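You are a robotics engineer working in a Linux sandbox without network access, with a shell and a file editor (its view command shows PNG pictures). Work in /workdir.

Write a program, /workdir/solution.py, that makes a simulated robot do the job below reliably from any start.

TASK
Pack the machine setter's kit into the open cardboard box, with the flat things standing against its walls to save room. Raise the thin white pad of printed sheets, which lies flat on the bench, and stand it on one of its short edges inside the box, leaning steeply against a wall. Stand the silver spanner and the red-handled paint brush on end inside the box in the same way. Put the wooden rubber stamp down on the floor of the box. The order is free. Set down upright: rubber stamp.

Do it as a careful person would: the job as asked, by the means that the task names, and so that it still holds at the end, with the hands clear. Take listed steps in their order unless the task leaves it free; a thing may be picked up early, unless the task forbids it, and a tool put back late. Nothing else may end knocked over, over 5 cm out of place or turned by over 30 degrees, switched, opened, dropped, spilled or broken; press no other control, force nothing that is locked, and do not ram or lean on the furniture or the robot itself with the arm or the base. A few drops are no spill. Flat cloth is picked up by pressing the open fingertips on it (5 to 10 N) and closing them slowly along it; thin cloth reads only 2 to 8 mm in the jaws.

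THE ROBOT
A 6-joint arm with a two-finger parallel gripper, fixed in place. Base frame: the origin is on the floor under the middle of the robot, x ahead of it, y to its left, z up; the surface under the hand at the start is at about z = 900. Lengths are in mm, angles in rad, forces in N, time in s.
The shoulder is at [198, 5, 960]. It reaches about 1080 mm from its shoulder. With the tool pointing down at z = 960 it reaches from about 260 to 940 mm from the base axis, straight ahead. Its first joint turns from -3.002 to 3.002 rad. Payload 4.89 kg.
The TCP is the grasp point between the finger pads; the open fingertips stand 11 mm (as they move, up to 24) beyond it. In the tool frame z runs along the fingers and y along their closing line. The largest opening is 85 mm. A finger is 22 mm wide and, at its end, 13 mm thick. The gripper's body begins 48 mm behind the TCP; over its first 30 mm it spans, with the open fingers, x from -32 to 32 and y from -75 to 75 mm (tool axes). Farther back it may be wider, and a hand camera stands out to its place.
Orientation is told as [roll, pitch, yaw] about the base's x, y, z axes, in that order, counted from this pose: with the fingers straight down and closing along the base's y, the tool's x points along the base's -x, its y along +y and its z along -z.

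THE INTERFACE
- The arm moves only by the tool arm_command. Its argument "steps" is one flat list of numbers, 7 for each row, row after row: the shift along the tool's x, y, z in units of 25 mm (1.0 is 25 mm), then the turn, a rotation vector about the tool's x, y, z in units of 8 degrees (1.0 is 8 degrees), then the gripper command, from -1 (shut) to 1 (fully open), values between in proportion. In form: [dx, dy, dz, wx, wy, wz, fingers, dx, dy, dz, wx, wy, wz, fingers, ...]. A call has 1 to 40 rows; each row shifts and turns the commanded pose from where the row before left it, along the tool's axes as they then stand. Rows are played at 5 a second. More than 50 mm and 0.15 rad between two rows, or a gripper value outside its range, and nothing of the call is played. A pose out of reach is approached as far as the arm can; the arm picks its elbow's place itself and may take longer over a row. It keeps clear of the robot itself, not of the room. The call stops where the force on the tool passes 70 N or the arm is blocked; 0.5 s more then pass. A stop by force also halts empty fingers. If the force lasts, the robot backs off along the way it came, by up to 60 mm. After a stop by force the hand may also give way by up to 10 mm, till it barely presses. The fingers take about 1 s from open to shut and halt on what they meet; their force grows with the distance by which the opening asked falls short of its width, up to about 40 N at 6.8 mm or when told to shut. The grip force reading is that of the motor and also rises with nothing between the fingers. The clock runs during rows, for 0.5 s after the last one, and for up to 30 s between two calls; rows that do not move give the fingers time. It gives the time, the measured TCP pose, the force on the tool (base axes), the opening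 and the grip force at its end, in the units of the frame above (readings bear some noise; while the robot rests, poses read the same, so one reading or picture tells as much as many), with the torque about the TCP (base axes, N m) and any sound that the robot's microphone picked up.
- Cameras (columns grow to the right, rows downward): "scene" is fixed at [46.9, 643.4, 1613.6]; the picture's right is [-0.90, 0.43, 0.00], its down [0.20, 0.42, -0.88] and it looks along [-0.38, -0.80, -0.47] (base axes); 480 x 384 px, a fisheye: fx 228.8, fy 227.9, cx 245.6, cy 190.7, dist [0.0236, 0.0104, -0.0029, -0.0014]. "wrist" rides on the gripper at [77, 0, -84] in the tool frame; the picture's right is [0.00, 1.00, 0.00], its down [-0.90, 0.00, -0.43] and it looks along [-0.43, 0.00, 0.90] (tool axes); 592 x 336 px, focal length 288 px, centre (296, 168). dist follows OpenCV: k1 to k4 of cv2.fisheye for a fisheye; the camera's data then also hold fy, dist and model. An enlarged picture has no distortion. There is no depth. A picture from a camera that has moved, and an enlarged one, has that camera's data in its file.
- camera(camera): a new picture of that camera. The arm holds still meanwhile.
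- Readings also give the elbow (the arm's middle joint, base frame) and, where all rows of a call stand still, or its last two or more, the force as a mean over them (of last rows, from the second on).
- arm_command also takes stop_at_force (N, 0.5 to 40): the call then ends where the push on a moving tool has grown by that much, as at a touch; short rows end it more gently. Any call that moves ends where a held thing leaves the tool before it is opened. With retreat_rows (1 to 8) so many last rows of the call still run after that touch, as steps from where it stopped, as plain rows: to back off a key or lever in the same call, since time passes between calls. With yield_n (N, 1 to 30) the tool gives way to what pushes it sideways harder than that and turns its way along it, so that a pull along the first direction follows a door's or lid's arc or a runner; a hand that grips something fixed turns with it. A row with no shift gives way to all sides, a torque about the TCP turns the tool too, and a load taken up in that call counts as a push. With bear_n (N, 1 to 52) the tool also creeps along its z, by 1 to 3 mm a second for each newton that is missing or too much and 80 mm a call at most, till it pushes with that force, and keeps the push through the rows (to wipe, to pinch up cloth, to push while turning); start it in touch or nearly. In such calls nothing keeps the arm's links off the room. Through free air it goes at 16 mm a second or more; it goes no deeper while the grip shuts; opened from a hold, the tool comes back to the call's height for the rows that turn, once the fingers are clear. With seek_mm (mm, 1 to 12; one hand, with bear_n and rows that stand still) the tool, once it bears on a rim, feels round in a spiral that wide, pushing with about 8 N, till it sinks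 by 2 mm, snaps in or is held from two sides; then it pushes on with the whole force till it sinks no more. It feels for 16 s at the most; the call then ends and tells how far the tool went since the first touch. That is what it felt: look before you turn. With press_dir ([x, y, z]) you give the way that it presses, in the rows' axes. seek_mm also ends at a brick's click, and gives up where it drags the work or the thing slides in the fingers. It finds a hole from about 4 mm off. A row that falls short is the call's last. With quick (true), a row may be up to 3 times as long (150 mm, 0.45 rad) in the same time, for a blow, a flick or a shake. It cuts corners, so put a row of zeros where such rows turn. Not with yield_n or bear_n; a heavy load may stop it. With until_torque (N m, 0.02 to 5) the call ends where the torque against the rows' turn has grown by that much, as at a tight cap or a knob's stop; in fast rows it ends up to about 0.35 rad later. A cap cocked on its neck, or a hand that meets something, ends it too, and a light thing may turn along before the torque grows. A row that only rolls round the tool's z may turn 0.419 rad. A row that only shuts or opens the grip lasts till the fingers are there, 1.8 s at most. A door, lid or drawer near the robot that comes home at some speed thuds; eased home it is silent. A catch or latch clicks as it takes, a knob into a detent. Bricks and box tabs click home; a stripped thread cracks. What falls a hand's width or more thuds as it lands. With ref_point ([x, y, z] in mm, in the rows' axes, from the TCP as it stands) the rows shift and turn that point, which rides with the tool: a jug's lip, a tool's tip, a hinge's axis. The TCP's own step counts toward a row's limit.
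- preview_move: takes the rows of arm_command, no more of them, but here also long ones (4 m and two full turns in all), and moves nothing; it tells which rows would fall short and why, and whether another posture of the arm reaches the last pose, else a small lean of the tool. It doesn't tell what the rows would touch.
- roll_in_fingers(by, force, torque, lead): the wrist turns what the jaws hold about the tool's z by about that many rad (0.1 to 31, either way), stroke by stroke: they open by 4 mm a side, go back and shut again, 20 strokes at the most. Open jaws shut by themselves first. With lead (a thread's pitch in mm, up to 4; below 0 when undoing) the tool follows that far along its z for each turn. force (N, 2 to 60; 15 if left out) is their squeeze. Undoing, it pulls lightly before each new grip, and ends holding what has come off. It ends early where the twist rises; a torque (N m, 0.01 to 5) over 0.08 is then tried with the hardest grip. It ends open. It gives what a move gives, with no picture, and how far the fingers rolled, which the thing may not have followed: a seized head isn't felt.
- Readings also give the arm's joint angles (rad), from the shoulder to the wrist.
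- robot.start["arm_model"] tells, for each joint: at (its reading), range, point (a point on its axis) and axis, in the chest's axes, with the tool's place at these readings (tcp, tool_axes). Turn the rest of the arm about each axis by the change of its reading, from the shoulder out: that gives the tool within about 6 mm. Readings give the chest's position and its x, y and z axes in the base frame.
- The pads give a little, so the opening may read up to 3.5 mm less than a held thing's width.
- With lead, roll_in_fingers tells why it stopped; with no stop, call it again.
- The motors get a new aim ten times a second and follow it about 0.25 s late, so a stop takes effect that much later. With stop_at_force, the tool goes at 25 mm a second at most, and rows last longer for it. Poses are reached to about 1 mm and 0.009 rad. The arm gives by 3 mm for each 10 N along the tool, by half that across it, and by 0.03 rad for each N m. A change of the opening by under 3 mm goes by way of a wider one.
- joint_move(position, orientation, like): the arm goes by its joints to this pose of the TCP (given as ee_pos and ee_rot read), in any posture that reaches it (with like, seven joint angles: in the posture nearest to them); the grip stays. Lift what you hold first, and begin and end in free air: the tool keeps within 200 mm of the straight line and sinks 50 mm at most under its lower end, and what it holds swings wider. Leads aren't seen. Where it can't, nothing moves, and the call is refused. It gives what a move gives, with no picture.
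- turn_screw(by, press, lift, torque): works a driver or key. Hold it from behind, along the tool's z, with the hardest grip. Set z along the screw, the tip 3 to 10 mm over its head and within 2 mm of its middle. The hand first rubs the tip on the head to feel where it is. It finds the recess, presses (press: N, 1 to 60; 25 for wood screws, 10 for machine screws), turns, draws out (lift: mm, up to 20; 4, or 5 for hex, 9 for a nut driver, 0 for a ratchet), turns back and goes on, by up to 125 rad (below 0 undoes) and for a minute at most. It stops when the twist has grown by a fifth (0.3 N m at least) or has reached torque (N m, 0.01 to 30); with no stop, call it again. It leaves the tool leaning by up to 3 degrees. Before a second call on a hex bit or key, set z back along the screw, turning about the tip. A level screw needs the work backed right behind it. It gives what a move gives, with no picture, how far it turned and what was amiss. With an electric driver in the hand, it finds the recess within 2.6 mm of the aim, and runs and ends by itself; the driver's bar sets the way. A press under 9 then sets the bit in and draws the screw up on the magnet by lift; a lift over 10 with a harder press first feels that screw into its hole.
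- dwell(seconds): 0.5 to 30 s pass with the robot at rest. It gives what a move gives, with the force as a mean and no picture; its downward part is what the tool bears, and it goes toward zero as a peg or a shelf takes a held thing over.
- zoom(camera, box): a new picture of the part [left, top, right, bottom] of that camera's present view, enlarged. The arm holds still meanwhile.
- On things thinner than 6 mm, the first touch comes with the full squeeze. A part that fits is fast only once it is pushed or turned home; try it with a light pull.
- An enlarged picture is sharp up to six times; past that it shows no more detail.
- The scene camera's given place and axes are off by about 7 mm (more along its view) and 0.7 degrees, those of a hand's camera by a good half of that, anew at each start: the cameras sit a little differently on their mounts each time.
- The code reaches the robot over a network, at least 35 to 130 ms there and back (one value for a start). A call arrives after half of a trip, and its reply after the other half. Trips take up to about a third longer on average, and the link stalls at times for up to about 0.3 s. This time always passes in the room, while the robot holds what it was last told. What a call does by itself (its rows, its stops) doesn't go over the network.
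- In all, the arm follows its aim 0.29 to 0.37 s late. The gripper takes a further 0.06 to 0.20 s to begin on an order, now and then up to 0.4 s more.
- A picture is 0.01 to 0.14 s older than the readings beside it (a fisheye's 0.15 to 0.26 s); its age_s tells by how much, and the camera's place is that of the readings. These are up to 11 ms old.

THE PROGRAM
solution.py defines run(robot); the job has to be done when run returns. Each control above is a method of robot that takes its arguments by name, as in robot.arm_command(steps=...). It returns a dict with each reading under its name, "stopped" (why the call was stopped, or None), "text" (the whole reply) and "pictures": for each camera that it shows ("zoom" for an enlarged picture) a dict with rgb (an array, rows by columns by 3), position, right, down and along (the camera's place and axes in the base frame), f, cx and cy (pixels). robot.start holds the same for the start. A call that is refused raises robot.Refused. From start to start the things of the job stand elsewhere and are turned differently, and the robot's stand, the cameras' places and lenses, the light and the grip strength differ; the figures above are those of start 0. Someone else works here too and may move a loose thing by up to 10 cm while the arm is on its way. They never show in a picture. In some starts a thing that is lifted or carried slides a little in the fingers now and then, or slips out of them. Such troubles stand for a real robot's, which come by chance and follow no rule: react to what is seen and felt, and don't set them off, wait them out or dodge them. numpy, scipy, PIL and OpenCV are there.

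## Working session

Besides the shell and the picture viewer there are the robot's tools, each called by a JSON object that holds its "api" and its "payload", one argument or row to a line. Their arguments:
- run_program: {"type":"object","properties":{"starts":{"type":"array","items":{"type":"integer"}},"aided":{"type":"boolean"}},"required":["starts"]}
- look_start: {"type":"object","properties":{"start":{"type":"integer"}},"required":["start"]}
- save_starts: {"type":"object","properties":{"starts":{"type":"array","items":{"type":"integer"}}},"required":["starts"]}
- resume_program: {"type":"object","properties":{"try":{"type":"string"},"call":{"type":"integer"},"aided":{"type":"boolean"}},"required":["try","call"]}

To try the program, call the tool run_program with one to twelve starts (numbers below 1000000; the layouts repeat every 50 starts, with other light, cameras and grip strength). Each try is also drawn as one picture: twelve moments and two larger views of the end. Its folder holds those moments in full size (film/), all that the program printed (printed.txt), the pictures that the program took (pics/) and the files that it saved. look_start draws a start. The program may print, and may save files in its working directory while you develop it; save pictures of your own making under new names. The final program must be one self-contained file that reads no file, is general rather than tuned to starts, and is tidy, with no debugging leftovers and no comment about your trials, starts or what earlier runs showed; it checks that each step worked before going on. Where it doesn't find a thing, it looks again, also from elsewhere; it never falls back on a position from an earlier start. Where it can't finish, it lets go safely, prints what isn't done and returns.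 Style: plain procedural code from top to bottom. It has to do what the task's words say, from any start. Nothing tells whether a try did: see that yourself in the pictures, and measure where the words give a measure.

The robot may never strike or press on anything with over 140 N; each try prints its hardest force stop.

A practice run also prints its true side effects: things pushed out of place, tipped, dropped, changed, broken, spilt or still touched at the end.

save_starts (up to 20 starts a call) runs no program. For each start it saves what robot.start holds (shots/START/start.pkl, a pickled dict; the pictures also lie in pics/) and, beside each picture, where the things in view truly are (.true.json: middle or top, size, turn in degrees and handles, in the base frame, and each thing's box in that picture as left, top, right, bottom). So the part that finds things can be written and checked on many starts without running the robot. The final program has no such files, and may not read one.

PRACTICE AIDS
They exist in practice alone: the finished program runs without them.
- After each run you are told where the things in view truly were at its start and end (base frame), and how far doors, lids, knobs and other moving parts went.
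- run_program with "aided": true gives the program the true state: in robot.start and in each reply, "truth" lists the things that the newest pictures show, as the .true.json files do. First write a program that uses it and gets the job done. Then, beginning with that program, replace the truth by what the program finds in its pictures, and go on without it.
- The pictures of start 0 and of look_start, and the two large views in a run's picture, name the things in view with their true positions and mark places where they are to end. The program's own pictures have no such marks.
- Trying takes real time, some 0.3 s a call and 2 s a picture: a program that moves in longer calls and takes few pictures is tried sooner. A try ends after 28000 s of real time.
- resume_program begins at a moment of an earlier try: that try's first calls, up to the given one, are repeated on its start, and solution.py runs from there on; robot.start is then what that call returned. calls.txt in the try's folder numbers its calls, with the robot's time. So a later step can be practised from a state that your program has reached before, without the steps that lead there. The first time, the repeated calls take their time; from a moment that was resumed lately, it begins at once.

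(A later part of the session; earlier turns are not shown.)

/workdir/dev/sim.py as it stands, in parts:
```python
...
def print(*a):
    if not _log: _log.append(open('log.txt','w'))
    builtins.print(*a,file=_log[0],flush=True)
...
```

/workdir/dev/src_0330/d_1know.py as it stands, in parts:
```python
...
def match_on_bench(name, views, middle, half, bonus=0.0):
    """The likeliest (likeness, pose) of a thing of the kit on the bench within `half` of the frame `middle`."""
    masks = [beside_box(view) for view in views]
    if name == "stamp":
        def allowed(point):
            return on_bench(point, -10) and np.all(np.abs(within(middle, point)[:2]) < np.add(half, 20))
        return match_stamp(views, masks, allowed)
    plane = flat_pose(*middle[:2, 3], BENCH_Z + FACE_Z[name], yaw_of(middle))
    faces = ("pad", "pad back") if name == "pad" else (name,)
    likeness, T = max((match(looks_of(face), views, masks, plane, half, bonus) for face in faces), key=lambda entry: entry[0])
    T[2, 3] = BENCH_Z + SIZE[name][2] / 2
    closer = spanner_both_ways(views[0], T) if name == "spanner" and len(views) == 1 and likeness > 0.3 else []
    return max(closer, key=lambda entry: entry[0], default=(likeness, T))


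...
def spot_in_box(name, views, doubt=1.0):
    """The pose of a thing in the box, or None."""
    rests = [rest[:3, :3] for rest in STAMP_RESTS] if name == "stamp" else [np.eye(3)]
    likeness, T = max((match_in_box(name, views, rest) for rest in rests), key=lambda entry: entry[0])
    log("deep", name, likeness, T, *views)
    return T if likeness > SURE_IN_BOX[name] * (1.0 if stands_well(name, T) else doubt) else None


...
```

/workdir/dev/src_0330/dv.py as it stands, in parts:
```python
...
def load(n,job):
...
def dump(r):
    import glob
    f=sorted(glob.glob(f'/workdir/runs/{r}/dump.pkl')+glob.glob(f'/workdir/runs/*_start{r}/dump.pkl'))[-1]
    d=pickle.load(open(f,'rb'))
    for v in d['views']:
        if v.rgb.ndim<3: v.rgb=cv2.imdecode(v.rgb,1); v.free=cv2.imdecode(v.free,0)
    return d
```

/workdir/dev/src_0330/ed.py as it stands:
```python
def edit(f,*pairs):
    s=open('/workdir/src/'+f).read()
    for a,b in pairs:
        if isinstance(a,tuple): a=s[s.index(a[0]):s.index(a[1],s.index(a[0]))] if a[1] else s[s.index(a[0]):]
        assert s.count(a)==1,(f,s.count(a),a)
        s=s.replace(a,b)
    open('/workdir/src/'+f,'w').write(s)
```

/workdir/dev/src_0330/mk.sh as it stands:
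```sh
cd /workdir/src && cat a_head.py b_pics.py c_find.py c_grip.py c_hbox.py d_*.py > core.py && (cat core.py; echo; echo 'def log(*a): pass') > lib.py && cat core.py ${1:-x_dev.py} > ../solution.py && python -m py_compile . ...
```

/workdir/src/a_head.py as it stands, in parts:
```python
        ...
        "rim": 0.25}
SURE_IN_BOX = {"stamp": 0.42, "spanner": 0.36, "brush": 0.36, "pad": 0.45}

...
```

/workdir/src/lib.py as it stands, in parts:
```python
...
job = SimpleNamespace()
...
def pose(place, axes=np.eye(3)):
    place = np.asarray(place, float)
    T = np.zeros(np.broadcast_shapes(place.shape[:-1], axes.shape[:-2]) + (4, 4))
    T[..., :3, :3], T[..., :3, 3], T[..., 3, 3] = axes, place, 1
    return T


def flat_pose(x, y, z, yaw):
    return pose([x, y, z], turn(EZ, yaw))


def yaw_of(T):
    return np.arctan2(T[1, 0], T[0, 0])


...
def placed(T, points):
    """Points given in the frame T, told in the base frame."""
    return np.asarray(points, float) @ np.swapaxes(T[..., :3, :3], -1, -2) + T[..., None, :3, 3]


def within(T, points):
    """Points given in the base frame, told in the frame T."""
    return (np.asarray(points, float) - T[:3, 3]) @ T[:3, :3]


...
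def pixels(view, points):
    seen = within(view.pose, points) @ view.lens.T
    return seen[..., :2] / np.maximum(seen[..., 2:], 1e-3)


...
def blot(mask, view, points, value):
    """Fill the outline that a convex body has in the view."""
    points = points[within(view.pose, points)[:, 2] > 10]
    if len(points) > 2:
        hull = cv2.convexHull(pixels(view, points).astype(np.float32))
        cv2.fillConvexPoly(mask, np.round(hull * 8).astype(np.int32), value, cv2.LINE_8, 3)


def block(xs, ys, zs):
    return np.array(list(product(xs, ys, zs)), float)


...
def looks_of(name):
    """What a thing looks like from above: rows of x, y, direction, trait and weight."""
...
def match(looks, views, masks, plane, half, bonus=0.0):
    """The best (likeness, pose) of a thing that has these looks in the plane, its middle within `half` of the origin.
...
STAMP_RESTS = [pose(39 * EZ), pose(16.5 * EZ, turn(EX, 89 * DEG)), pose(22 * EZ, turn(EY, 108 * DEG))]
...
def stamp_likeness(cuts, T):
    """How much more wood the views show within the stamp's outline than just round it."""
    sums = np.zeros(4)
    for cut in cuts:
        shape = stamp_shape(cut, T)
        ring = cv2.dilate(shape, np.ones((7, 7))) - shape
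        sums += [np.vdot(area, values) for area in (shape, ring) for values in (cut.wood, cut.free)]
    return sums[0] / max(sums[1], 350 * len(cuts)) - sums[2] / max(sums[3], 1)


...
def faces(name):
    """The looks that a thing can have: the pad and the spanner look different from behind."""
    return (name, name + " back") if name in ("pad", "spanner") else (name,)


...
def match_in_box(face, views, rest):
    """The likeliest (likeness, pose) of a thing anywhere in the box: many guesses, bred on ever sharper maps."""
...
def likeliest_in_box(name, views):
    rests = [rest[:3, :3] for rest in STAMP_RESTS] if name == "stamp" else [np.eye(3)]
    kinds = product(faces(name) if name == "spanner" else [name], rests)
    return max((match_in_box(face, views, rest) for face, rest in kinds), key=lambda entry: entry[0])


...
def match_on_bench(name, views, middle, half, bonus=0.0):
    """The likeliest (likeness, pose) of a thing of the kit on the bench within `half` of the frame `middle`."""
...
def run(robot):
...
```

```bash
cd /workdir/src; cat d_3act.py x_dev.py x_drop2.py x_res.py dv.py t35.py
```

```text
# ---------------------------------------------------------------- handling

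def touch_down(goal, level):
    """Bring the fingertips down on a surface; tells how far over the expected level they came to rest."""
    if not creep(shifted(goal, 4 * EZ)):
        feel_down(9)
    log("touch", lowest_tip(job.tool, job.width) - level)
    return lowest_tip(job.tool, job.width) - level


def rise(by):
    """Go straight up by as much of this as the arm can."""
    tops = [shifted(job.aim, height * EZ) for height in np.linspace(by, by / 4, 4)]
    for top in [top for top in tops if joints_for(top[None]) is not None][:1] * 2:
        if play(line([job.aim, top], 15)[1:]) is None:
            break
    check_hold()


def hover(name, local, gap):
    """Bring the tool over a thing; tells whether that still lies where the plan has it."""
    job.gap = gap
    travel(approach(job.things[name], local)[0])
    if in_box(job.things[name]):
        return True
    if not look_again(name):
        return False
    over = approach(job.things[name], local)[0]
    (go if apart(over, job.aim) < 40 else travel)(over)
    return True


def slide(name, plan):
    """Slide a flat thing along the bench under the fingertips."""
    if not hover(name, plan.press, plan.gap):
        return
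    start = job.things[name]
    if -3 < touch_down(start @ plan.press, lowest_tip(start @ plan.press, plan.gap)) < 14:
        push = dict(bear_n=12, press_dir=list(-job.aim[2, :3]))
        play([job.aim] * 4, **push)
        poses = line([start] + plan.way[1:], 10, 0.05)[1:] @ plan.press
        for part in np.array_split(poses, len(poses) // 40 + 1):
            part[:, 2, 3] = job.aim[2, 3]
            if play(part, **dict(push, press_dir=list(-job.aim[2, :3]))):
                break
        job.things[name] = job.tool @ np.linalg.inv(plan.press)
    rise(12)
    rise(120)
    look_again(name)


def draw(name, way):
    """Draw a thing along the floor of the box under the fingertips, with a light touch."""
    job.gap = SHUT
    travel(shifted(way[0], 225 * EZ))
    job.failed.append(way[0])
    if -9 < touch_down(way[0], lowest_tip(way[0], SHUT)) < 20:
        end = shifted(way[1], job.aim[:3, 3] - way[0][:3, 3])
        play(line([job.aim, job.aim, end], 3)[1:], bear_n=3, press_dir=list(-job.aim[2, :3]))
    rise(225)
    search(name)


def hold(name, grip):
    job.held, job.held_width, job.grip, job.first_grip = name, job.width, grip, grip
    job.packed.discard(name)
    log("held", name)


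def take(name, grasp):
    """Grip the stamp, the spanner or the brush and lift it; tells whether it is in the hand."""
    gap, width = open_for(name, grasp, in_box(job.things[name])), grip_width(name, grasp)
    if not hover(name, grasp, gap):
        return False
    T = job.things[name]
    way, ground = approach(T, grasp), ground_under(T)
    if len(way) > 2 and creep(way[1]):
        there = False
    elif name == "stamp" or lowest_tip(way[-1], gap) > ground + 4:
        there = not creep(way[-1]) or apart(job.tool, way[-1]) < 6
    else:
        high = touch_down(way[-1], ground)
        there, T = -3 < high < 8, shifted(T, high * (high > 3) * EZ)
        go(shifted(job.aim, (0.7 - (tip_z(width) - tip_z(gap)) * job.aim[2, 2]) * EZ))
    if there:
        set_gap(SHUT, 8)
        log("shut", job.width, width)
    if not there or abs(job.width - width) > 6:
        log("miss", there, job.tool[2, 3] - way[-1][2, 3], job.reply["ft_force"])
        job.failed.append(way[-1])
        set_gap(gap)
        go(*[tool for tool in way[::-1] if tool[2, 3] > job.aim[2, 3] + 3] or way[:1], step=12)
        look_again(name)
        return False
    hold(name, np.linalg.inv(job.tool) @ T)
    go(way[1] if len(way) > 2 else shifted(job.aim, 15 * EZ), step=5)
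    go(way[0], step=12)
    return True


def pinch(plan):
    """Pinch the pad's overhanging end and lift it; tells whether it is in the hand."""
    job.gap = PINCH_GAP
    travel(plan.way[0])
    log("prepinch", snap())
    blocked = creep(plan.way[1], plan.way[2], force=6)
    if not blocked:
        go(*plan.way[3:], step=6)
        set_gap(SHUT, 4)
        log("shut", job.width, 6)
    if blocked or abs(job.width - SIZE["pad"][2]) > 3:
        set_gap(PINCH_GAP, 6)
        go(*plan.way[:2][::-1] if blocked else plan.way[::-1], step=10)
        search("pad")
        return False
    hold("pad", plan.grip)
    job.pinch = plan
    go(*plan.lift[1:], step=10)
    return True


def set_down(name):
    """Put the held thing back on the bench; if it has pivoted in the fingers, the bench turns it back."""
    if name == "pad":
        travel(job.pinch.lift[-1])
        go(*job.pinch.lift[::-1], step=10)
        let_go(job.things[name], PINCH_GAP)
        go(*job.pinch.way[::-1], step=8)
        return
    plan = plan_set_down(name, job.first_grip) or plan_set_down(name, job.first_grip, False)
    if plan is None:
        raise Setback(f"the bench has no room for the {name}")
    travel(plan.way[0])
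    if not creep(shifted(plan.way[1], 8 * EZ), force=3 if name == "stamp" else 8):
        feel_down(25, 2.0 if name == "stamp" else 4.0)
    if name != "stamp":
        go(shifted(job.aim, 0.7 * EZ))
    let_go(plan.rest, plan.gap, 6)
    rise(HOVER)


def let_go(rest, gap, pace=3.0):
    job.things[job.held], job.held = rest, None
    set_gap(gap, pace)


def check_grip(view, doubt=1):
    """See how the spanner or the brush now sits in the fingers; tells whether it has moved there."""
    likeness, grip = grip_seen(view, doubt)
    log("grip", likeness, job.dbg, apart(grip, job.grip), view)
    moved = likeness > SURE["held"] and apart(grip, job.grip) > 7 * doubt
    if moved:
        job.grip = grip
    return moved


def line_up(name):
    """Carry the held thing to the mouth of the box; returns the plan and pictures that show the rim."""
    for first in (True, False):
        plan = plan_place(name, job.grip, 10) or plan_place(name, job.grip, 3)
        if plan is None:
            raise Setback(f"the box has no room for the {name}")
        travel(plan.way[0])
        views = [snap()]
        log("over", views[0])
        if name not in SLANT:
            return plan, views
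        if not (first and check_grip(views[0])):
            creep(shifted(plan.way[0], -100 * EZ), force=3)
            return plan, views + [snap()]


def lower(name, plan, view):
    """Lower the held thing to the floor of the box; tells whether it stands there as planned."""
    low = plan.way[-1]
    if name in SLANT and check_grip(view, 2):
        return False
    touched = creep(*plan.way[1:-1], shifted(low, 8 * EZ), force=3) or feel_down(22, 2.0)
    high = job.tool[2, 3] - low[2, 3]
    log("floor", touched, high)
    if not touched or high > 30:
        return False
    if name in SLANT:
        job.grip = job.grip @ pose(-high * (job.tool @ job.grip)[2, 0] * EX)
        check_grip(snap(), 2)
        length = (job.tool @ job.grip)[:3, 0]
        return abs(np.sign(length[2]) * length @ plan.out - np.sin(LEAN)) < 0.13
    return True


def put_in(name):
    """Carry the held thing into the box and leave it there."""
    if name in SLANT:
        check_grip(snap())
    for _ in range(4):
        plan, views = line_up(name)
        in_place = box_in_place(views)
        if in_place and lower(name, plan, views[-1]):
            break
        go(*[T for T in plan.way[::-1] if T[2, 3] > job.aim[2, 3]], step=12)
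        if not in_place:
            find_box()
    else:
        raise Setback(f"the {name} did not come to stand on the floor of the box")
    job.packed.add(name)
    if name == "stamp":
        let_go(plan.rest, 55)
        go(plan.way[0])
    elif name == "pad":
        foot = job.tool[:3, 3] + job.tool[:3, 2] * (FLOOR_Z + 1 - job.tool[2, 3]) / job.tool[2, 2]
        foot[2] = FLOOR_Z
        let_go(plan.rest, PAD_GAP)
        poses = tip_over(foot, plan.out, plan.side)
        go(*poses[1:-1], step=5)
        go(poses[-1])
    else:
        let_go(plan.rest, plan.gap)
        go(shifted(job.aim, plan.away[1][:3, 3] - plan.away[0][:3, 3]), step=10)
        go(plan.away[2])
    check_box()


def advance(name):
    """Make one move toward getting a thing into the box."""
    if name in job.lost:
        return search(name)
    kind, plan = next_move(name) or (None, None)
    log("move", name, kind)
    if kind in ("slide", "draw"):
        (slide if kind == "slide" else draw)(name, plan)
    elif kind is not None:
        if pinch(plan) if kind == "pinch" else take(name, plan):
            (set_down if kind == "shift" else put_in)(name)
    elif (in_box(job.things[name]) or not box_has_room(name)) and (unpack := plan_unpack(name)) is not None:
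        log("move", unpack[0], "unpack")
        if take(*unpack):
            set_down(unpack[0])
    else:
        job.lost.add(name)
        raise Setback(f"the hand has no room to take the {name}")


def free_hand():
    """After a setback: raise the hand and set down what it still holds, if need be right below."""
    for _ in range(3):
        try:
            rise(60 if job.held else 100)
            return set_down(job.held) if job.held else None
        except Setback as setback:
            log("setback", "free", str(setback))
    if job.held:
        name, middle = job.held, (job.tool @ job.grip)[:3, 3]
        if play(line([job.aim, shifted(job.aim, (BENCH_Z - middle[2]) * EZ)], 5)[1:], stop_at_force=3):
            let_go(job.tool @ job.grip, job.width + 14)
            job.lost.add(name)
            rise(150)


def pack_all():
    """Work on the things in their order; first on those that lie in the box, last on those that gave trouble."""
    moves, setbacks, troubles = dict.fromkeys(ORDER, 0), dict.fromkeys(ORDER, 0), {}
    while not job.held:
        todo = [name for name in ORDER if name not in job.packed and moves[name] < MOST_MOVES and setbacks[name] < 4]
        strays = sorted(set(todo) & boxed_things(), key=lambda name: (setbacks[name], moves[name] // 4, -job.things[name][2, 3]))
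        if not todo:
            break
        name = strays[0] if strays else min(todo, key=setbacks.get)
        moves[name] += 1
        try:
            advance(name)
        except Setback as setback:
            log("setback", name, str(setback))
            troubles[name] = setback
            setbacks[name] += not isinstance(setback, Slip)
            free_hand()
    return troubles


def run(robot):
    job.__dict__.update(robot=robot, camera_fix=np.eye(4), calibrated=False, cast=0, gap=OPEN, held=None, things={},
                        packed=set(), lost=set(), failed=[], fits={}, pad_place=None, dice=np.random.default_rng(1))
    note(robot.start)
    job.aim = job.tool
    try:
        survey()
        job.lost = set(SIZE) - set(job.things)
        find_box()
        troubles = pack_all()
    except (Setback, robot.Refused) as setback:
        troubles = dict.fromkeys(ORDER, setback)
    for name in ORDER:
        if name not in job.packed:
            print(f"Not done: the {name} is not packed ({troubles.get(name, 'no move got it there')}).")
    log("END", job.packed)


# ---- development wrapper
import pickle, time, traceback
NAMES={"pad of moulding recipe sheets":"pad","open cardboard box":"box","carton":"floor","spanner":"spanner","paint brush":"brush","rubber stamp":"stamp"}
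DEV=SimpleNamespace(views=[],truth={},lines=[],others={},n=0,t0=0,ev=[],rest={})
def tp(t): return np.array(t.get('centre',t.get('top')),float)
def take_truth(truth,where):
    tr={}
    for t in truth or []:
        k=NAMES.get(t['name'])
        if k:
            old=DEV.truth.get(k); DEV.truth[k]=t; tr[k]=t
            if old is not None and k!=job.held and k!='floor' and np.linalg.norm(tp(t)-tp(old))>2.5: log('MOVED',k,tp(old),old.get('yaw'),'->',tp(t),t.get('yaw'),'tilt',t.get('tilt'),where)
        else:
            L=DEV.others.setdefault(t['name'],[]); p=tp(t) if ('centre' in t or 'top' in t) else None
            if p is not None and all(np.linalg.norm(p-q)>4 for q in L):
                if job.reply['t']>60 and L: log('OTHER',t['name'],p,'tilt',t.get('tilt'),'nearest',min(np.linalg.norm(p-q) for q in L),where)
                L.append(p)
    return tr
def snap():
    r=job.robot.camera(camera="wrist"); v=view_of(r["pictures"]["wrist"]); v.truth=r.get('truth'); v.width=job.width
    v.n=len(DEV.views); DEV.views.append(v); v.held=job.held; v.grip=getattr(job,'grip',None); v.box=getattr(job,'box',None); v.things=dict(job.things); v.packed=list(job.packed)
    v.tr=take_truth(v.truth,f'pic{v.n}')
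    return v
def fmt(a):
    if isinstance(a,SimpleNamespace):
        s=f'pic{a.n}'
        t=a.tr.get(a.held)
        if t:
            T=a.tool@a.grip; tl=np.degrees(np.arccos(T[2,2]))
            s+=f" inhand {within(a.tool,tp(t)).round(1)} model {a.grip[:3,3].round(1)} tilt {t.get('tilt')} model {tl:.0f}"
        return s
    if isinstance(a,np.ndarray): return str(a.round(1)) if a.shape!=(4,4) else f'[{a[0,3]:.1f} {a[1,3]:.1f} {a[2,3]:.1f} y{np.degrees(yaw_of(a)):.1f}]'
    if isinstance(a,(float,np.floating)): return f'{a:.2f}'
    return str(a)
def log(*a):
    s=' '.join(fmt(x) for x in a)
    if a[0] in('spot','inbox','deep') and a[3] is not None:
        t=DEV.truth.get('floor' if a[1]=='box' else a[1]); m=180 if a[1] in('box','stamp') else 360
        if t: s+=f" err {within(flat_pose(*tp(t),t['yaw']*DEG),a[3][:3,3])[:2].round(1)} {(np.degrees(yaw_of(a[3]))-t['yaw']+m/2)%m-m/2:.1f} tilt {t.get('tilt')}"
        if t and a[0]!='spot': s+=f" my {np.degrees(np.arccos(a[3][2,2])):.0f} dz {a[3][2,3]-tp(t)[2]:.0f}"
        s+=f' pic{len(DEV.views)-1}'
    if a[0]=='held': DEV.t0=job.reply['t']
    if a[0] in('move','over','setback'): s+=f' call{DEV.n}'; pickle.dump(state(),open(f'state{DEV.n}.pkl','wb'))
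    DEV.lines.append(f"{job.reply['t']:6.1f} {s}")
class Spy:
    def __init__(s,r): s.r=r; s.start=r.start; s.Refused=r.Refused
    def __getattr__(s,k):
        def f(**kw):
            DEV.n+=1; r=getattr(s.r,k)(**kw)
            if k=='arm_command':
                st=r.get('stopped'); snd=[v for kk,v in r.items() if 'sound' in kk and v]
                if 'out of reach' in r['text']: st=r['text'][:200]
                if (st and not('stop_at_force' in kw and 'as was asked' in st)) or snd:
                    DEV.lines.append(f"{r['t']:6.1f} call{DEV.n} STOP {str(st)[:110]} {snd} rows {len(kw['steps'])//7} p {r['ee_pos']} w {r['grip_width']} held {job.held} since {r['t']-DEV.t0:.1f}")
                t=[t for t in r.get('truth') or [] if job.held and NAMES.get(t['name'])==job.held]
                if t:
                    p=within(pose(r['ee_pos'],Rotation.from_euler("xyz",r["ee_rot"]).as_matrix()@TOOL_DOWN),tp(t[0]))
                    old=DEV.rest.get(DEV.t0,job.grip[:3,3] if 0 else p); DEV.rest[DEV.t0]=p
                    if np.linalg.norm(p-old)>2.5: DEV.lines.append(f"{r['t']:6.1f} call{DEV.n} SLIP {job.held} {old.round(1)} -> {p.round(1)} w {r['grip_width']} tilt {t[0]['tilt']} since {r['t']-DEV.t0:.1f} z {r['ee_pos'][2]}")
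            return r
        return f
def state(): return {k:v for k,v in job.__dict__.items() if k not in('robot','reply','dbg')}
def packed_view(v):
    d=dict(v.__dict__); d['rgb']=cv2.imencode('.jpg',v.rgb,[cv2.IMWRITE_JPEG_QUALITY,97,cv2.IMWRITE_JPEG_SAMPLING_FACTOR,cv2.IMWRITE_JPEG_SAMPLING_FACTOR_444])[1]; d['free']=cv2.imencode('.png',v.free)[1]
    return SimpleNamespace(**d)
_run=run
def run(robot):
    t0=time.process_time(); robot=Spy(robot)
    try: _run(robot)
    except Exception: log('CRASH',traceback.format_exc())
    log('cpu',time.process_time()-t0)
    end={k:(t.get('tilt'),t.get('foot_top_z')) for k,t in DEV.truth.items() if k in SIZE}
    log('TRUE',end)
    open('log.txt','w').write('\n'.join(DEV.lines)+'\n')
    pickle.dump(dict(views=[packed_view(v) for v in DEV.views],job=state()),open('dump.pkl','wb'))
    for l in DEV.lines:
        if 'CRASH' in l or 'setback' in l: print(l[-200:])
    print(len(job.packed),'packed')

# ---- injected drops (development only): somewhere on the last part of the way to the box, or while lowering
_line_up=line_up
DROPS=None
def inject(name):
    rng=DEV.rng
    plan=plan_place(name,job.grip,10) or plan_place(name,job.grip,3)
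    if plan is None: return False
    f=rng.uniform(*FRAC.get(name,(0.6,1.15)))
    if f<1:
        poses=path_poses(route_to(plan.way[0]),plan.way[0]); k=max(int(f*len(poses)),3)
    else:
        travel(plan.way[0]); poses=line(plan.way,8)[1:]; k=max(int((f-1)/0.25*len(poses)),3)
    log('DROP',name,f,f'call{DEV.n}')
    if k>2: play(poses[:k-2])
    play(poses[k-2:k+1],[job.width+35]*len(poses[k-2:k+1])); play([job.aim]*7,[job.gap]*2+[0]*5)
    if job.width>2: play([job.aim]*4,[85]*4); play([job.aim]*6,[0]*6)
    pickle.dump(state(),open(f'state{DEV.n}.pkl','wb')); log('dropped',f'call{DEV.n}')
    check_hold()
def line_up(name):
    global DROPS
    if DROPS is None:
        rng=DEV.rng=np.random.default_rng(int(abs(job.bench[0,3])*1000)); DROPS=[str(n) for n in rng.choice(PICK,NPICK,replace=False)]
    if name in DROPS:
        DROPS.remove(name); inject(name)
    return _line_up(name)
FRAC={'pad':(0.75,1.15)}
PICK,NPICK=['stamp','brush','spanner','pad'],4

def _run(robot):
    job.__dict__.update(pickle.load(open('/workdir/runs/029_start123/state130.pkl','rb')),robot=robot); note(robot.start)
    def bx(tag):
        r=robot.camera(camera='wrist'); t={NAMES.get(t['name']):t for t in r['truth']}
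        r=robot.camera(camera='scene'); t.update({NAMES.get(t['name']):t for t in r['truth']})
        log(tag,*[(k[:2],t[k]['centre'],t[k]['tilt']) for k in ('box','pad','spanner') if k in t],within(job.box,job.tool[:3,3]),job.reply['ft_force'],job.width)
    plan=plan_place('pad',job.grip,10) or plan_place('pad',job.grip,3); bx('start')
    creep(plan.way[1],force=3); bx('w1'); creep(plan.way[2],force=3); bx('w2')
    creep(shifted(plan.way[-1],8*EZ),force=3) or feel_down(22,2.0); bx('floor')
    foot = job.tool[:3, 3] + job.tool[:3, 2] * (FLOOR_Z + 1 - job.tool[2, 3]) / job.tool[2, 2]; foot[2]=FLOOR_Z
    let_go(plan.rest, PAD_GAP); bx('open')
    for T in tip_over(foot, plan.out, plan.side)[1:]:
        go(T,step=5); bx('tip')
    print('\n'.join(DEV.lines).replace('.0,',',').replace('.0]',']'))
import sys,pickle,time
sys.path.insert(0,'/workdir/src')
import numpy as np, cv2
NAMES={"pad of moulding recipe sheets":"pad","open cardboard box":"box","carton":"floor","spanner":"spanner","paint brush":"brush","rubber stamp":"stamp"}
def load(n,job):
    d=pickle.load(open(f'/workdir/data/cal{n}.pkl','rb'))
    job.__dict__.update(camera_fix=d['fix'],calibrated=True,things={},bench=d['bench'],bench_ends=d['ends'],width=0,held=None)
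    import lib; lib.balance_white(d['views'])
    tr={}
    for v in d['views']:
        for t in v.truth or []:
            if t['name'] in NAMES: tr[NAMES[t['name']]]=t
    return d['views'],d['pts'],tr
def why(Q,gap,name=None,grip=None,touching=False):
    import lib as L
    if Q is None: return 'unreachable'
    poses,corners=L.arm_frames(Q); links,lr=L.link_balls(corners)
    hand,tips=L.hand_balls(gap),L.finger_balls(gap)
    if grip is not None: tips=np.vstack([tips,L.moved_balls(grip,L.thing_balls(name))])
    balls=np.vstack([tips,hand]); points=np.concatenate([L.placed(poses,balls[:,:3]),links],1)
    radii=np.concatenate([balls[:,3],lr]); out=[]
    for k,f in (('bench',L.from_bench(points)),('box',L.from_box(points)),('mast',L.from_mast(points)),('other',L.from_others(points,name))):
        f=f-radii
        if touching and k in('bench','box'): f[:,:len(tips)]=np.inf
        i,j=np.unravel_index(f.argmin(),f.shape)
        out.append((f[i,j],f"{k} {f[i,j]:.0f} row {i}/{len(Q)} {balls[j].round() if j<len(balls) else 'link%d'%(j-len(balls))} at {L.within(L.job.bench,points[i,j]).round()}"))
    return min(out)[1]+f' total {L.room_at(Q,gap,name,grip,touching).min():.0f}'
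def state(r,n):
    import lib as L, glob
    f=sorted(glob.glob(f'/workdir/runs/*{r}/state{n}.pkl'))[-1]; L.job.__dict__.update(pickle.load(open(f,'rb'))); L.job.packed=set(L.job.packed); L.job.__dict__.setdefault('failed',[]); L.job.fits={}; L.job.__dict__.setdefault('pad_place',None)
def setup(n):
    import lib as L; job=L.job
    views,pts,tr=load(n,job)
    t=tr.get('floor') or tr['box']; c=t.get('centre',t.get('top')); job.box=L.flat_pose(c[0],c[1],900,np.radians(t['yaw']))
    job.things={k:L.flat_pose(*tr[k]['centre'],np.radians(tr[k]['yaw'])) for k in L.SIZE}; job.packed=set(); job.failed=[]; job.pad_place=None; job.lost=set(); job.fits={}
    points=pts[(pts[:,2]>910)&L.on_bench(pts,-12)]; job.points=points[L.cKDTree(points).query(points,14)[0][:,-1]<9]
    job.points=job.points[(L.from_box(job.points)>25)&(np.abs(L.within(job.box,job.points)[:,:2])>L.BOX_HALF).any(1)]
    L.map_clutter()
    return views,tr
def dump(r):
    import glob
    f=sorted(glob.glob(f'/workdir/runs/{r}/dump.pkl')+glob.glob(f'/workdir/runs/*_start{r}/dump.pkl'))[-1]
    d=pickle.load(open(f,'rb'))
    for v in d['views']:
        if v.rgb.ndim<3: v.rgb=cv2.imdecode(v.rgb,1); v.free=cv2.imdecode(v.free,0)
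    return d
# t35.py names sets... : in-box matcher on data/box2.pkl; other things are found first (brush, pad, stamp, spanner order), as far as they are truly in the box
from dv import *
from lib import *
import lib as L, os
exec(os.environ.get('X',''),L.__dict__)
D=pickle.load(open('/workdir/data/box2.pkl','rb'))
try: C=pickle.load(open('/workdir/data/box2c.pkl','rb'))
except Exception: C={}
for k in map(int,sys.argv[2:]):
    r,s,vs,tr,cast=D[k]
    for v in vs:
        if v.rgb.ndim<3: v.rgb=cv2.imdecode(v.rgb,1); v.free=cv2.imdecode(v.free,0)
    job.cast=cast; job.box=vs[0].box; job.dice=np.random.default_rng(1); job.lost=set(); o=f'{k} {r[:3]}_{r[9:]}'
    for name in ('brush','pad','stamp','spanner'):
        if name not in sys.argv[1]: continue
        job.things={n:T for n,T in vs[0].things.items() if n in tr and np.linalg.norm(T[:3,3]-tr[n]['centre'])<10}
        job.things.update({n:T for (kk,n),T in C.items() if kk==k})
        t0=time.time(); l,T=likeliest_in_box(name,vs); t=tr.get(name); tl=round(np.degrees(np.arccos(T[2,2])))
        if t is None: o+=f' | no {name} {l:.2f} ({tl})'
        else:
            e=np.linalg.norm(T[:3,3]-t['centre']); o+=f" | {name.upper() if e>8 else name} {l:.2f} e{e:.0f} {tl}/{t['tilt']}"
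            if e<8: C[k,name]=T
    print(o,f'{time.time()-t0:.0f}s',flush=True)
try: C={**pickle.load(open('/workdir/data/box2c.pkl','rb')),**C}
except Exception: pass
pickle.dump(C,open('/workdir/data/box2c.pkl','wb'))
```

```bash
cd /workdir/src; cat ed.py; cat > /tmp/e1.py <<'EOF'
import sys; sys.path.insert(0,'/workdir/src')
from ed import edit
edit('d_1know.py',
('''    rests = [rest[:3, :3] for rest in STAMP_RESTS] if name == "stamp" else [np.eye(3)]
    likeness, T = max((match_in_box(name, views, rest) for rest in rests), key=lambda entry: entry[0])
''','''    likeness, T = likeliest_in_box(name, views)
'''),
('''    faces = ("pad", "pad back") if name == "pad" else (name,)
    likeness, T = max((match(looks_of(face), views, masks, plane, half, bonus) for face in faces), key=lambda entry: entry[0])
''','''    sides = faces(name) if name == "pad" else (name,)
    likeness, T = max((match(looks_of(face), views, masks, plane, half, bonus) for face in sides), key=lambda entry: entry[0])
'''))
edit('a_head.py',('{"stamp": 0.42, "spanner": 0.36, "brush": 0.36, "pad": 0.45}','{"stamp": 0.6, "spanner": 0.5, "brush": 0.45, "pad": 0.58}'))
EOF
python /tmp/e1.py; sh mk.sh; ls /workdir/runs | tail -20; du -sh /workdir/runs; df -h /workdir | tail -1
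(python t35.py brush,pad,stamp,spanner 18 22 27 31 33 34 35 36 37 > /tmp/o1.txt 2>&1 &) ; (python t35.py brush,pad,stamp,spanner 45 47 49 52 55 57 59 61 64 > /tmp/o2.txt 2>&1 &)
```

```text
def edit(f,*pairs):
    s=open('/workdir/src/'+f).read()
    for a,b in pairs:
        if isinstance(a,tuple): a=s[s.index(a[0]):s.index(a[1],s.index(a[0]))] if a[1] else s[s.index(a[0]):]
        assert s.count(a)==1,(f,s.count(a),a)
        s=s.replace(a,b)
    open('/workdir/src/'+f,'w').write(s)
033_start111
033_start123
033_start134
033_start135
033_start137
033_start138
033_start139
033_start140
033_start141
033_start142
033_start143
033_start144
034_start145
034_start146
034_start147
034_start148
034_start149
034_start150
034_start151
034_start152
4.8G	/workdir/runs
/dev/vda        252G  6.8G   75G   9% /
```

```bash
cd /workdir/src; cat v5.py v12.py st.py lg.sh t30.py t7.py; python v5.py 033_start134:16,29,58,72
```

```text
from dv import *
rows=[]
for spec in sys.argv[1:]:
    r,ns=spec.split(':'); d=dump(r); ns=ns.split(','); k=0.62 if len(ns)>2 else 1.0
    rows.append(np.hstack([cv2.resize(d['views'][int(n)].rgb,None,fx=k,fy=k,interpolation=cv2.INTER_AREA) for n in ns]))
w=max(r.shape[1] for r in rows)
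cv2.imwrite('/workdir/tmp.png',np.vstack([np.pad(r,((0,0),(0,w-r.shape[1]),(0,0))) for r in rows])[...,::-1])
# v12.py run:n,n ... : box crops, brightened
from dv import *
import lib as L
tiles=[]
for spec in sys.argv[1:]:
    r,ns=spec.split(':'); d=dump(r)
    for n in ns.split(','):
        v=d['views'][int(n)]; c=L.pixels(v,v.box[:3,3]+60*L.EZ)
        im=cv2.getRectSubPix(v.rgb,(240,200),tuple(map(float,c)))
        im=cv2.resize(im,None,fx=1.6,fy=1.6,interpolation=cv2.INTER_CUBIC)
        im=np.uint8(255*(im/255)**0.7); cv2.putText(im,f'{r[:3]}_{r[-3:]}:{n}',(3,14),0,0.5,(255,255,0),1)
        tiles.append(im)
while len(tiles)%4: tiles.append(0*tiles[0])
cv2.imwrite('/workdir/tmp.png',np.vstack([np.hstack(tiles[i:i+4]) for i in range(0,len(tiles),4)])[...,::-1])
import sys,glob,re
for a in sys.argv[1:]:
  for f in sorted(glob.glob(f'/workdir/runs/{a}*/log.txt'),key=lambda f:(f[14:17],int(re.search(r'start(\d+)',f)[1]))):
    L=open(f).read().splitlines(); out=[]
    for l in L:
        l=l.strip(); w=l.split()
        if len(w)<2: continue
        if 'STOP' in l and 'held None' in l and 'left the tool' in l: continue
        if 'STOP' in l or 'SLIP' in l or 'setback' in l or 'CRASH' in l: out.append(re.sub(r'stopped in row \d+: |; the commanded pose is now the measured one \[\]','',l)[:170])
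        elif w[1]=='floor' and (w[2]!='True' or abs(float(w[3]))>7): out.append(l)
        elif w[1]=='touch' and abs(float(w[2]))>2: out.append(l)
        elif w[1]=='shut' and abs(float(w[2])-float(w[3]))>4: out.append(l)
        elif w[1]=='rim' and min([float(x) for x in re.findall(r'-?[\d.]+',l.split('rim')[1])] or [0])<50: out.append(l)
        elif w[1]=='inbox' and float(w[3])<0.4: out.append(l)
        elif w[1]=='grip' and (float(re.search(r'\] ([\d.]+)',l)[1])>9 or float(w[2])<0.35): out.append(l)
        elif w[1]=='spot' and (m:=re.search(r'err \[\s*(\S+)\s+(\S+?)\s*\] (\S+)',l)) and (max(abs(float(m[1])),abs(float(m[2])))>8 or (abs(float(m[3]))>8 and w[2] not in('stamp','pad'))) and float(w[3])>0.4 or w[1]=='spot' and float(w[3])<0.55: out.append(l)
    moves=' '.join(l.split()[2][:2]+':'+l.split()[3][:2] for l in L if ' move ' in l)
    print(f.split('/')[3],L[-1].split()[0],moves,re.sub(r"[{}'(),\[\]]|\.0",'',L[-1].split('TRUE')[1]))
    for o in out: print('    ',o)
# lg.sh run from to
awk -v a=$2 -v b=$3 '$1>=a && $1<=b' /workdir/runs/*$1/log.txt | grep -v -E "OTHER|spot box|held None| rim | inbox [a-z]+ (0\.[4-9]|1\.)| held [a-z]+$" | sed -E 's/(pic[0-9]+ ){3}//; s/stopped in row [0-9]+: //; s/; the commanded pose is now the measured one//; s/ +/ /g; s/\.[0-9]+ /  /;s/  / /' | cut -c1-${4:-130}
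from dv import *
from lib import *
r,n,name=sys.argv[1:4]
state(r,n); job.failed=job.failed
T=job.things[name]; print('thing',within(job.box,T[:3,3]).round(),(job.box[:3,:3].T@T[:3,:3]).round(2).T.tolist(),job.packed)
t0=time.time(); m=next_move(name); print(m and m[0],time.time()-t0)
if m and m[0] in('shift','take'):
    tool=T@m[1]; gap=open_for(name,m[1],in_box(T)); print(within(job.box,tool[:3,3]).round(),(job.box[:3,:3].T@tool[:3,:3]).round(2).T.tolist(),gap)
    print(why(joints_for(line([tool,shifted(tool,225*EZ)])),gap,name,None,True),'fingers',(from_box(placed(tool,finger_balls(gap)[:,:3]))-7).min())
if m and m[0]=='draw':
    tool=m[1][0]; print(within(job.box,tool[:3,3]).round(),(job.box[:3,:3].T@tool[:3,:3]).round(2).T.tolist())
    print(why(joints_for(line([tool,shifted(tool,225*EZ)])),0,name,None,True))
if m is None:
    t0=time.time(); u=plan_unpack(name); print('unpack',u and u[0],time.time()-t0)
from dv import *
from lib import *
def d(T): return None if T is None else (round(T[0,3]), round(np.degrees(np.arccos(-T[2,2]))), 'up' if T[2,0]>=-1e-6 else 'down')
def b(w): return (*within(job.bench,w[:3,3])[:2].round().tolist(),round(np.degrees(wrap(yaw_of(w)-yaw_of(job.bench)))))
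for n in sys.argv[1:]:
    setup(n); job.dice=np.random.default_rng(1); job.aim=pose([200,-500,1300],TOOL_DOWN)
    for name in ORDER:
        t0=time.time(); o=f'{n} {name} {b(job.things[name])} '
        for _ in range(3):
            m=next_move(name)
            if m is None: o+='NONE'; break
            k,p=m
            if k=='slide': job.things[name]=p.way[-1]; o+=f'slide {p.gap} {d(p.press)} {len(p.way)} {b(p.way[-1])} '
            elif k=='shift': job.things[name]=plan_set_down(name,np.linalg.inv(p)).rest; o+=f'shift {d(p)} {b(job.things[name])} '
            else:
                grip=p.grip if k=='pinch' else np.linalg.inv(p); o+=f'{k} {d(p) if k=="take" else ""} '
                q=plan_place(name,grip,7) or plan_place(name,grip,3)
                o+=f'place {"NONE" if q is None else within(job.box,q.rest[:3,3])[:2].round()}'
                if q: job.things[name]=q.rest; job.packed.add(name)
                break
        print(o,round(time.time()-t0,1),flush=True)
```

View /workdir/tmp.png

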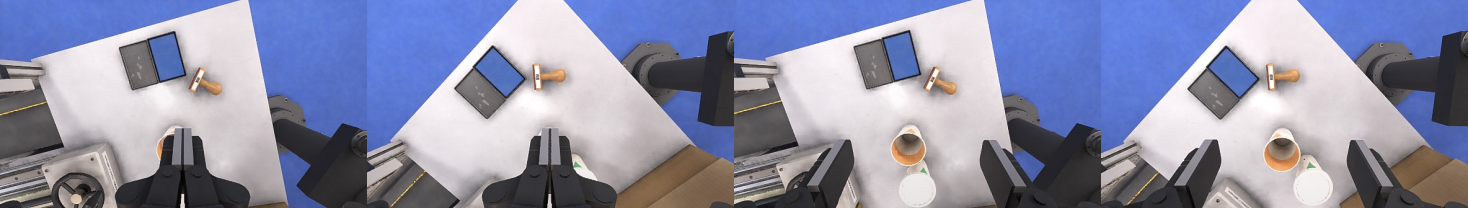

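```bash
cd /workdir/src; cat > v14.py <<'EOF'
# v14.py name run:n,n ... : crops round the true place of a thing, with the warmth map below
from dv import *
import lib as L
name=sys.argv[1]; tiles=[]
for spec in sys.argv[2:]:
    r,ns=spec.split(':'); d=dump(r); L.job.__dict__.update(d['job'])
    for n in ns.split(','):
        v=d['views'][int(n)]; t=v.tr[name]; c=L.pixels(v,np.array(t['centre'],float)); R=45 if name=='stamp' else 80
        im=cv2.getRectSubPix(v.rgb,(2*R,2*R),tuple(map(float,c)))
        im=cv2.resize(im,(360,360),interpolation=cv2.INTER_CUBIC)
        cv2.putText(im,f"{r[:3]}_{r[-3:]}:{n} t{t.get('tilt')}",(3,14),0,0.5,(255,255,0),1)
        tiles.append(im)
while len(tiles)%4: tiles.append(0*tiles[0])
cv2.imwrite('/workdir/tmp.png',np.vstack([np.hstack(tiles[i:i+4]) for i in range(0,len(tiles),4)])[...,::-1])
EOF
python - <<'EOF'
import subprocess
subprocess.run('python v14.py stamp 033_start134:16,29,58,72',shell=True)
import cv2,numpy as np
a=cv2.imread('/workdir/tmp.png')
subprocess.run('python v14.py spanner 033_start141:73,74',shell=True)
b=cv2.imread('/workdir/tmp.png')
cv2.imwrite('/workdir/tmp.png',np.vstack([a,b]))
EOF
```

```text
(no output)
```

View /workdir/tmp.png

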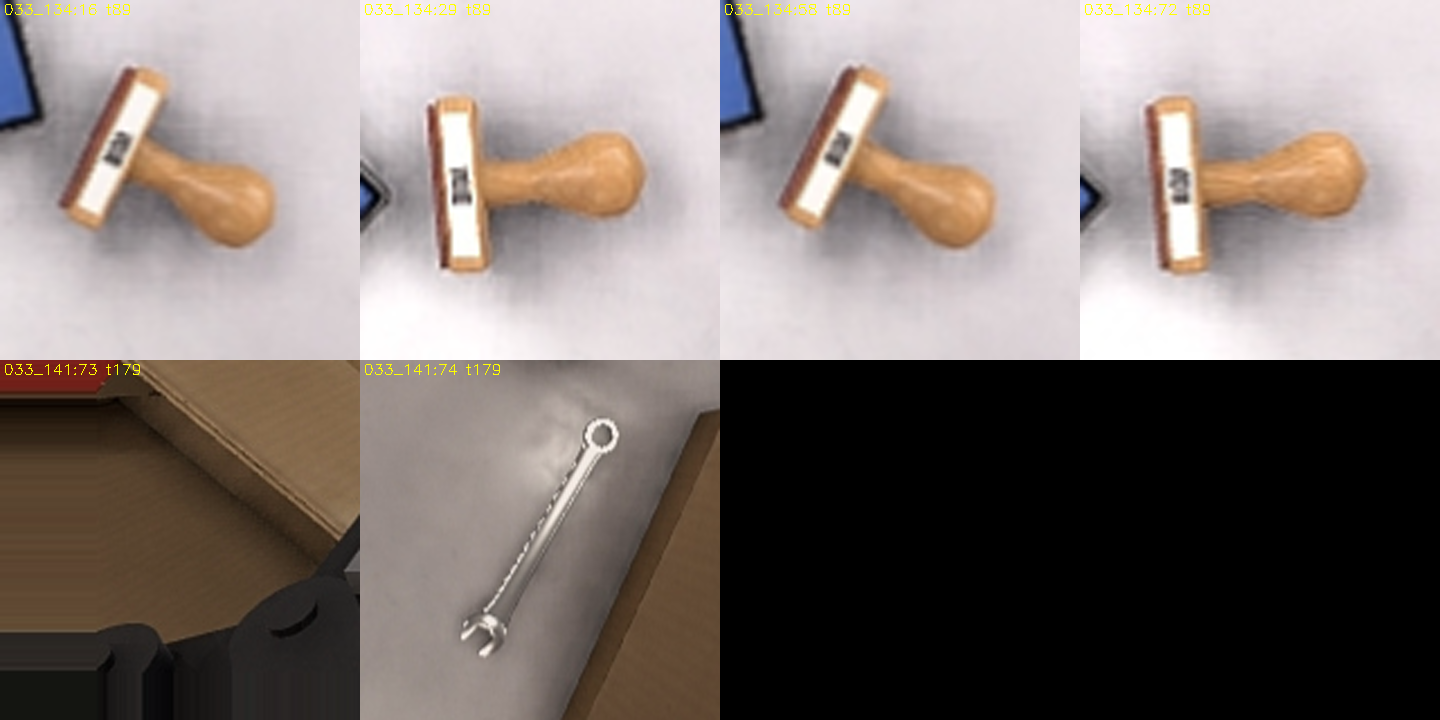

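```bash
cd /workdir/src; cat > prep3.py <<'EOF'
# bench views with truth: every odd pose, and a sample of ordinary ones
from dv import *
import lib as L, glob, os
out=[]; rng=np.random.default_rng(0)
for f in sorted(glob.glob('/workdir/runs/0[2-9]*/dump.pkl')):
    r=f.split('/')[3]
    try: d=pickle.load(open(f,'rb'))
    except Exception: continue
    J=d['job']
    if 'cast' not in J or J.get('box') is None: continue
    seen={}
    for v in d['views'][16:]:
        if not hasattr(v,'tr') or getattr(v,'box',None) is None or getattr(v,'held',None): continue
        for name in L.SIZE:
            t=v.tr.get(name)
            if not t or 'centre' not in t: continue
            c=np.array(t['centre'],float)
            if c[2]<895 or np.all(np.abs(L.within(v.box,c)[:2])<L.BOX_HALF): continue
            p=L.pixels(v,c)
            if not(90<p[0]<500 and 50<p[1]<230): continue
            key=(name,tuple(np.round(c/20))); odd=(t.get('tilt') or 0)>5
            if seen.get(key,0)>=(2 if odd else 1) or (not odd and rng.uniform()>0.3): continue
            if np.hypot(*(v.pose[:2,3]-c[:2]))>330: continue
            seen[key]=seen.get(key,0)+1
            w=L.SimpleNamespace(**v.__dict__)
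            if w.rgb.ndim==3: w.rgb=cv2.imencode('.jpg',w.rgb,[cv2.IMWRITE_JPEG_QUALITY,97])[1]; w.free=cv2.imencode('.png',w.free)[1]
            w.truth=None
            out.append((r,v.n,name,w,t,{k:J[k] for k in('cast','bench','bench_ends')}))
pickle.dump(out,open('/workdir/data/bench.pkl','wb'))
from collections import Counter
print(len(out),Counter((o[2],round((o[4].get('tilt') or 0)/10)*10) for o in out),os.path.getsize('/workdir/data/bench.pkl')/1e6)
EOF
python prep3.py; cat /tmp/o1.txt /tmp/o2.txt
```

```text
223 Counter({('pad', 0): 64, ('spanner', 0): 46, ('brush', 0): 36, ('stamp', 0): 19, ('stamp', 90): 14, ('pad', 180): 12, ('brush', 180): 8, ('brush', 10): 7, ('spanner', 180): 4, ('spanner', 170): 2, ('pad', 90): 2, ('pad', 10): 2, ('brush', 90): 2, ('spanner', 10): 2, ('brush', 80): 2, ('stamp', 110): 1}) 17.854134
```

```bash
cd /workdir/src; cat > t36.py <<'EOF'
# t36.py name [odd|all] : bench matcher on data/bench.pkl, wide search about a place 40 mm off
from dv import *
from lib import *
import lib as L, os
exec(os.environ.get('X',''),L.__dict__)
D=pickle.load(open('/workdir/data/bench.pkl','rb')); name=sys.argv[1]; rng=np.random.default_rng(0); res=[]
for r,n,nm,v,t,J in D:
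    if nm!=name or (sys.argv[2]=='odd' and (t.get('tilt') or 0)<5): continue
    v.rgb=cv2.imdecode(v.rgb,1); v.free=cv2.imdecode(v.free,0)
    job.__dict__.update(J,box=v.box,held=None,things={},lost=set())
    c=np.array(t['centre'],float); mid=flat_pose(c[0]+25,c[1]-25,900,0.3)
    l,T=match_on_bench(name,[v],mid,(100,100))
    if T is None: res.append((0,f'{r[:3]}_{r[9:]}:{n} t{t["tilt"]} none')); continue
    e=np.linalg.norm(T[:2,3]-c[:2]); m=180 if name in('stamp','pad') else 360; dy=(np.degrees(yaw_of(T))-t['yaw']+m/2)%m-m/2
    bad=e>7 or (abs(dy)>8 and name!='stamp') or (name=='stamp' and abs(np.degrees(np.arccos(T[2,2]))-t['tilt'])>10)
    res.append((l,f'{r[:3]}_{r[9:]}:{n} t{t["tilt"]} {l:.2f}'+(f' BAD e{e:.0f} y{dy:.0f}' if bad else '')))
res.sort(); print(len(res),'|'.join(s for k,(l,s) in enumerate(res) if k<12 or 'BAD' in s or ' t0 ' not in s)); print('median',np.median([l for l,s in res]))
EOF
cat > /tmp/e1.py <<'EOF'
import sys; sys.path.insert(0,'/workdir/src')
from ed import edit
edit('c_find.py',
('''        ring = cv2.dilate(shape, np.ones((7, 7))) - shape
''','''        ring = cv2.dilate(shape, np.ones((7, 7))) - shape
        side = 16 * np.sign(within(T, cut.pose[:3, 3])[1])
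        blot(shape, cut, placed(T, block((-26, 26), [side], (-37, -22))), 0)
'''),
('''    """How much more wood the views show within the stamp's outline than just round it."""''',
'''    """How much more wood the views show within the stamp's outline, but for its label, than just round it."""'''),
('max(sums[1], 350 * len(cuts))','max(sums[1], 300 * len(cuts))'))
EOF
python t36.py stamp all; python /tmp/e1.py; sh mk.sh; python t36.py stamp all;  python t36.py spanner all; cat /tmp/o1.txt /tmp/o2.txt
```

```text
34 034_145:52 t0 none|034_146:44 t89 none|034_146:46 t89 none|033_134:16 t89 0.61 BAD e9 y90|034_145:22 t0 0.64 BAD e13 y86|033_134:28 t89 0.66|029_111:52 t89 0.78|027_100:28 t89 0.80|027_100:29 t89 0.82|034_151:36 t89 0.82|034_150:49 t89 0.82|034_151:37 t89 0.83|034_150:48 t89 0.83|034_152:23 t89 0.84|034_152:24 t89 0.84|028_107:200 t89 0.85|033_138:23 t108 0.87
median 0.8537566887429833
34 034_145:52 t0 none|034_146:44 t89 none|034_146:46 t89 none|033_134:16 t89 0.64 BAD e9 y90|034_145:22 t0 0.66 BAD e13 y87|033_134:28 t89 0.76|034_151:36 t89 0.78|027_100:28 t89 0.79|034_150:49 t89 0.79|027_100:29 t89 0.79|034_151:37 t89 0.79|034_150:48 t89 0.80|034_152:23 t89 0.81|034_152:24 t89 0.82|029_111:52 t89 0.86|028_107:200 t89 0.88|033_138:23 t108 0.89
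median 0.8764466121068227
54 033_141:46 t179 0.24 BAD e98 y39|033_141:44 t179 0.29 BAD e96 y77|034_151:46 t8 0.34|029_134:24 t1 0.41 BAD e45 y17|028_105:322 t174 0.41 BAD e9 y11|034_147:22 t2 0.45 BAD e44 y74|034_151:19 t1 0.67|034_152:41 t1 0.68|022_109:41 t1 0.69|034_151:45 t8 0.70|023_131:22 t1 0.73 BAD e158 y-122|029_111:99 t1 0.73|023_129:120 t1 0.75|023_119:26 t1 0.75|022_118:22 t1 0.77|034_148:23 t1 0.77|022_108:62 t1 0.78|029_120:30 t1 0.78|023_129:57 t1 0.80|028_105:323 t174 0.80|034_146:16 t1 0.80|021_2:28 t1 0.82|033_134:18 t1 0.82|021_2:62 t179 0.82|021_2:61 t179 0.86|023_126:17 t1 0.86|028_106:181 t1 0.87|027_100:40 t1 0.89|029_132:18 t1 0.89|023_121:18 t1 0.90|022_115:32 t1 0.90|022_101:27 t1 0.90|027_104:27 t1 0.91|029_135:30 t1 0.91|027_102:31 t1 0.92|021_10:28 t1 0.93|029_120:34 t1 0.94|022_109:87 t1 0.94|023_129:114 t1 0.95|034_150:34 t1 0.95|033_143:30 t1 0.97|029_133:28 t1 0.97|023_119:28 t1 1.00|029_128:28 t1 1.01|029_132:29 t1 1.02|034_145:40 t1 1.02|028_106:170 t1 1.04|033_143:29 t1 1.04|023_125:29 t1 1.05|022_112:27 t1 1.07|027_103:27 t1 1.07|033_137:70 t1 1.08|034_147:16 t1 1.09|021_10:27 t1 1.11
median 0.8808045895714366
18 028_106 | brush 0.62 e3 6/9 | no pad 0.24 (36) | stamp 0.68 e2 89/89 | no spanner 0.39 (49) 48s
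45 033_137 | brush 0.74 e3 76/77 | pad 1.07 e4 38/142 | STAMP 0.35 e63 108/0 | no spanner 0.39 (28) 50s
```

```bash
cd /workdir/src; python - <<'EOF'
import subprocess
subprocess.run('python v14.py stamp 034_start145:52,22 034_start146:44,46',shell=True)
import cv2,numpy as np
a=cv2.imread('/workdir/tmp.png')
subprocess.run('python v14.py spanner 033_start141:46,44 034_start151:46 029_start134:24 028_start105:322 034_start147:22 023_start131:22',shell=True)
b=cv2.imread('/workdir/tmp.png')
cv2.imwrite('/workdir/tmp.png',cv2.resize(np.vstack([a,b]),None,fx=0.8,fy=0.8,interpolation=cv2.INTER_AREA))
EOF
```

```text
(no output)
```

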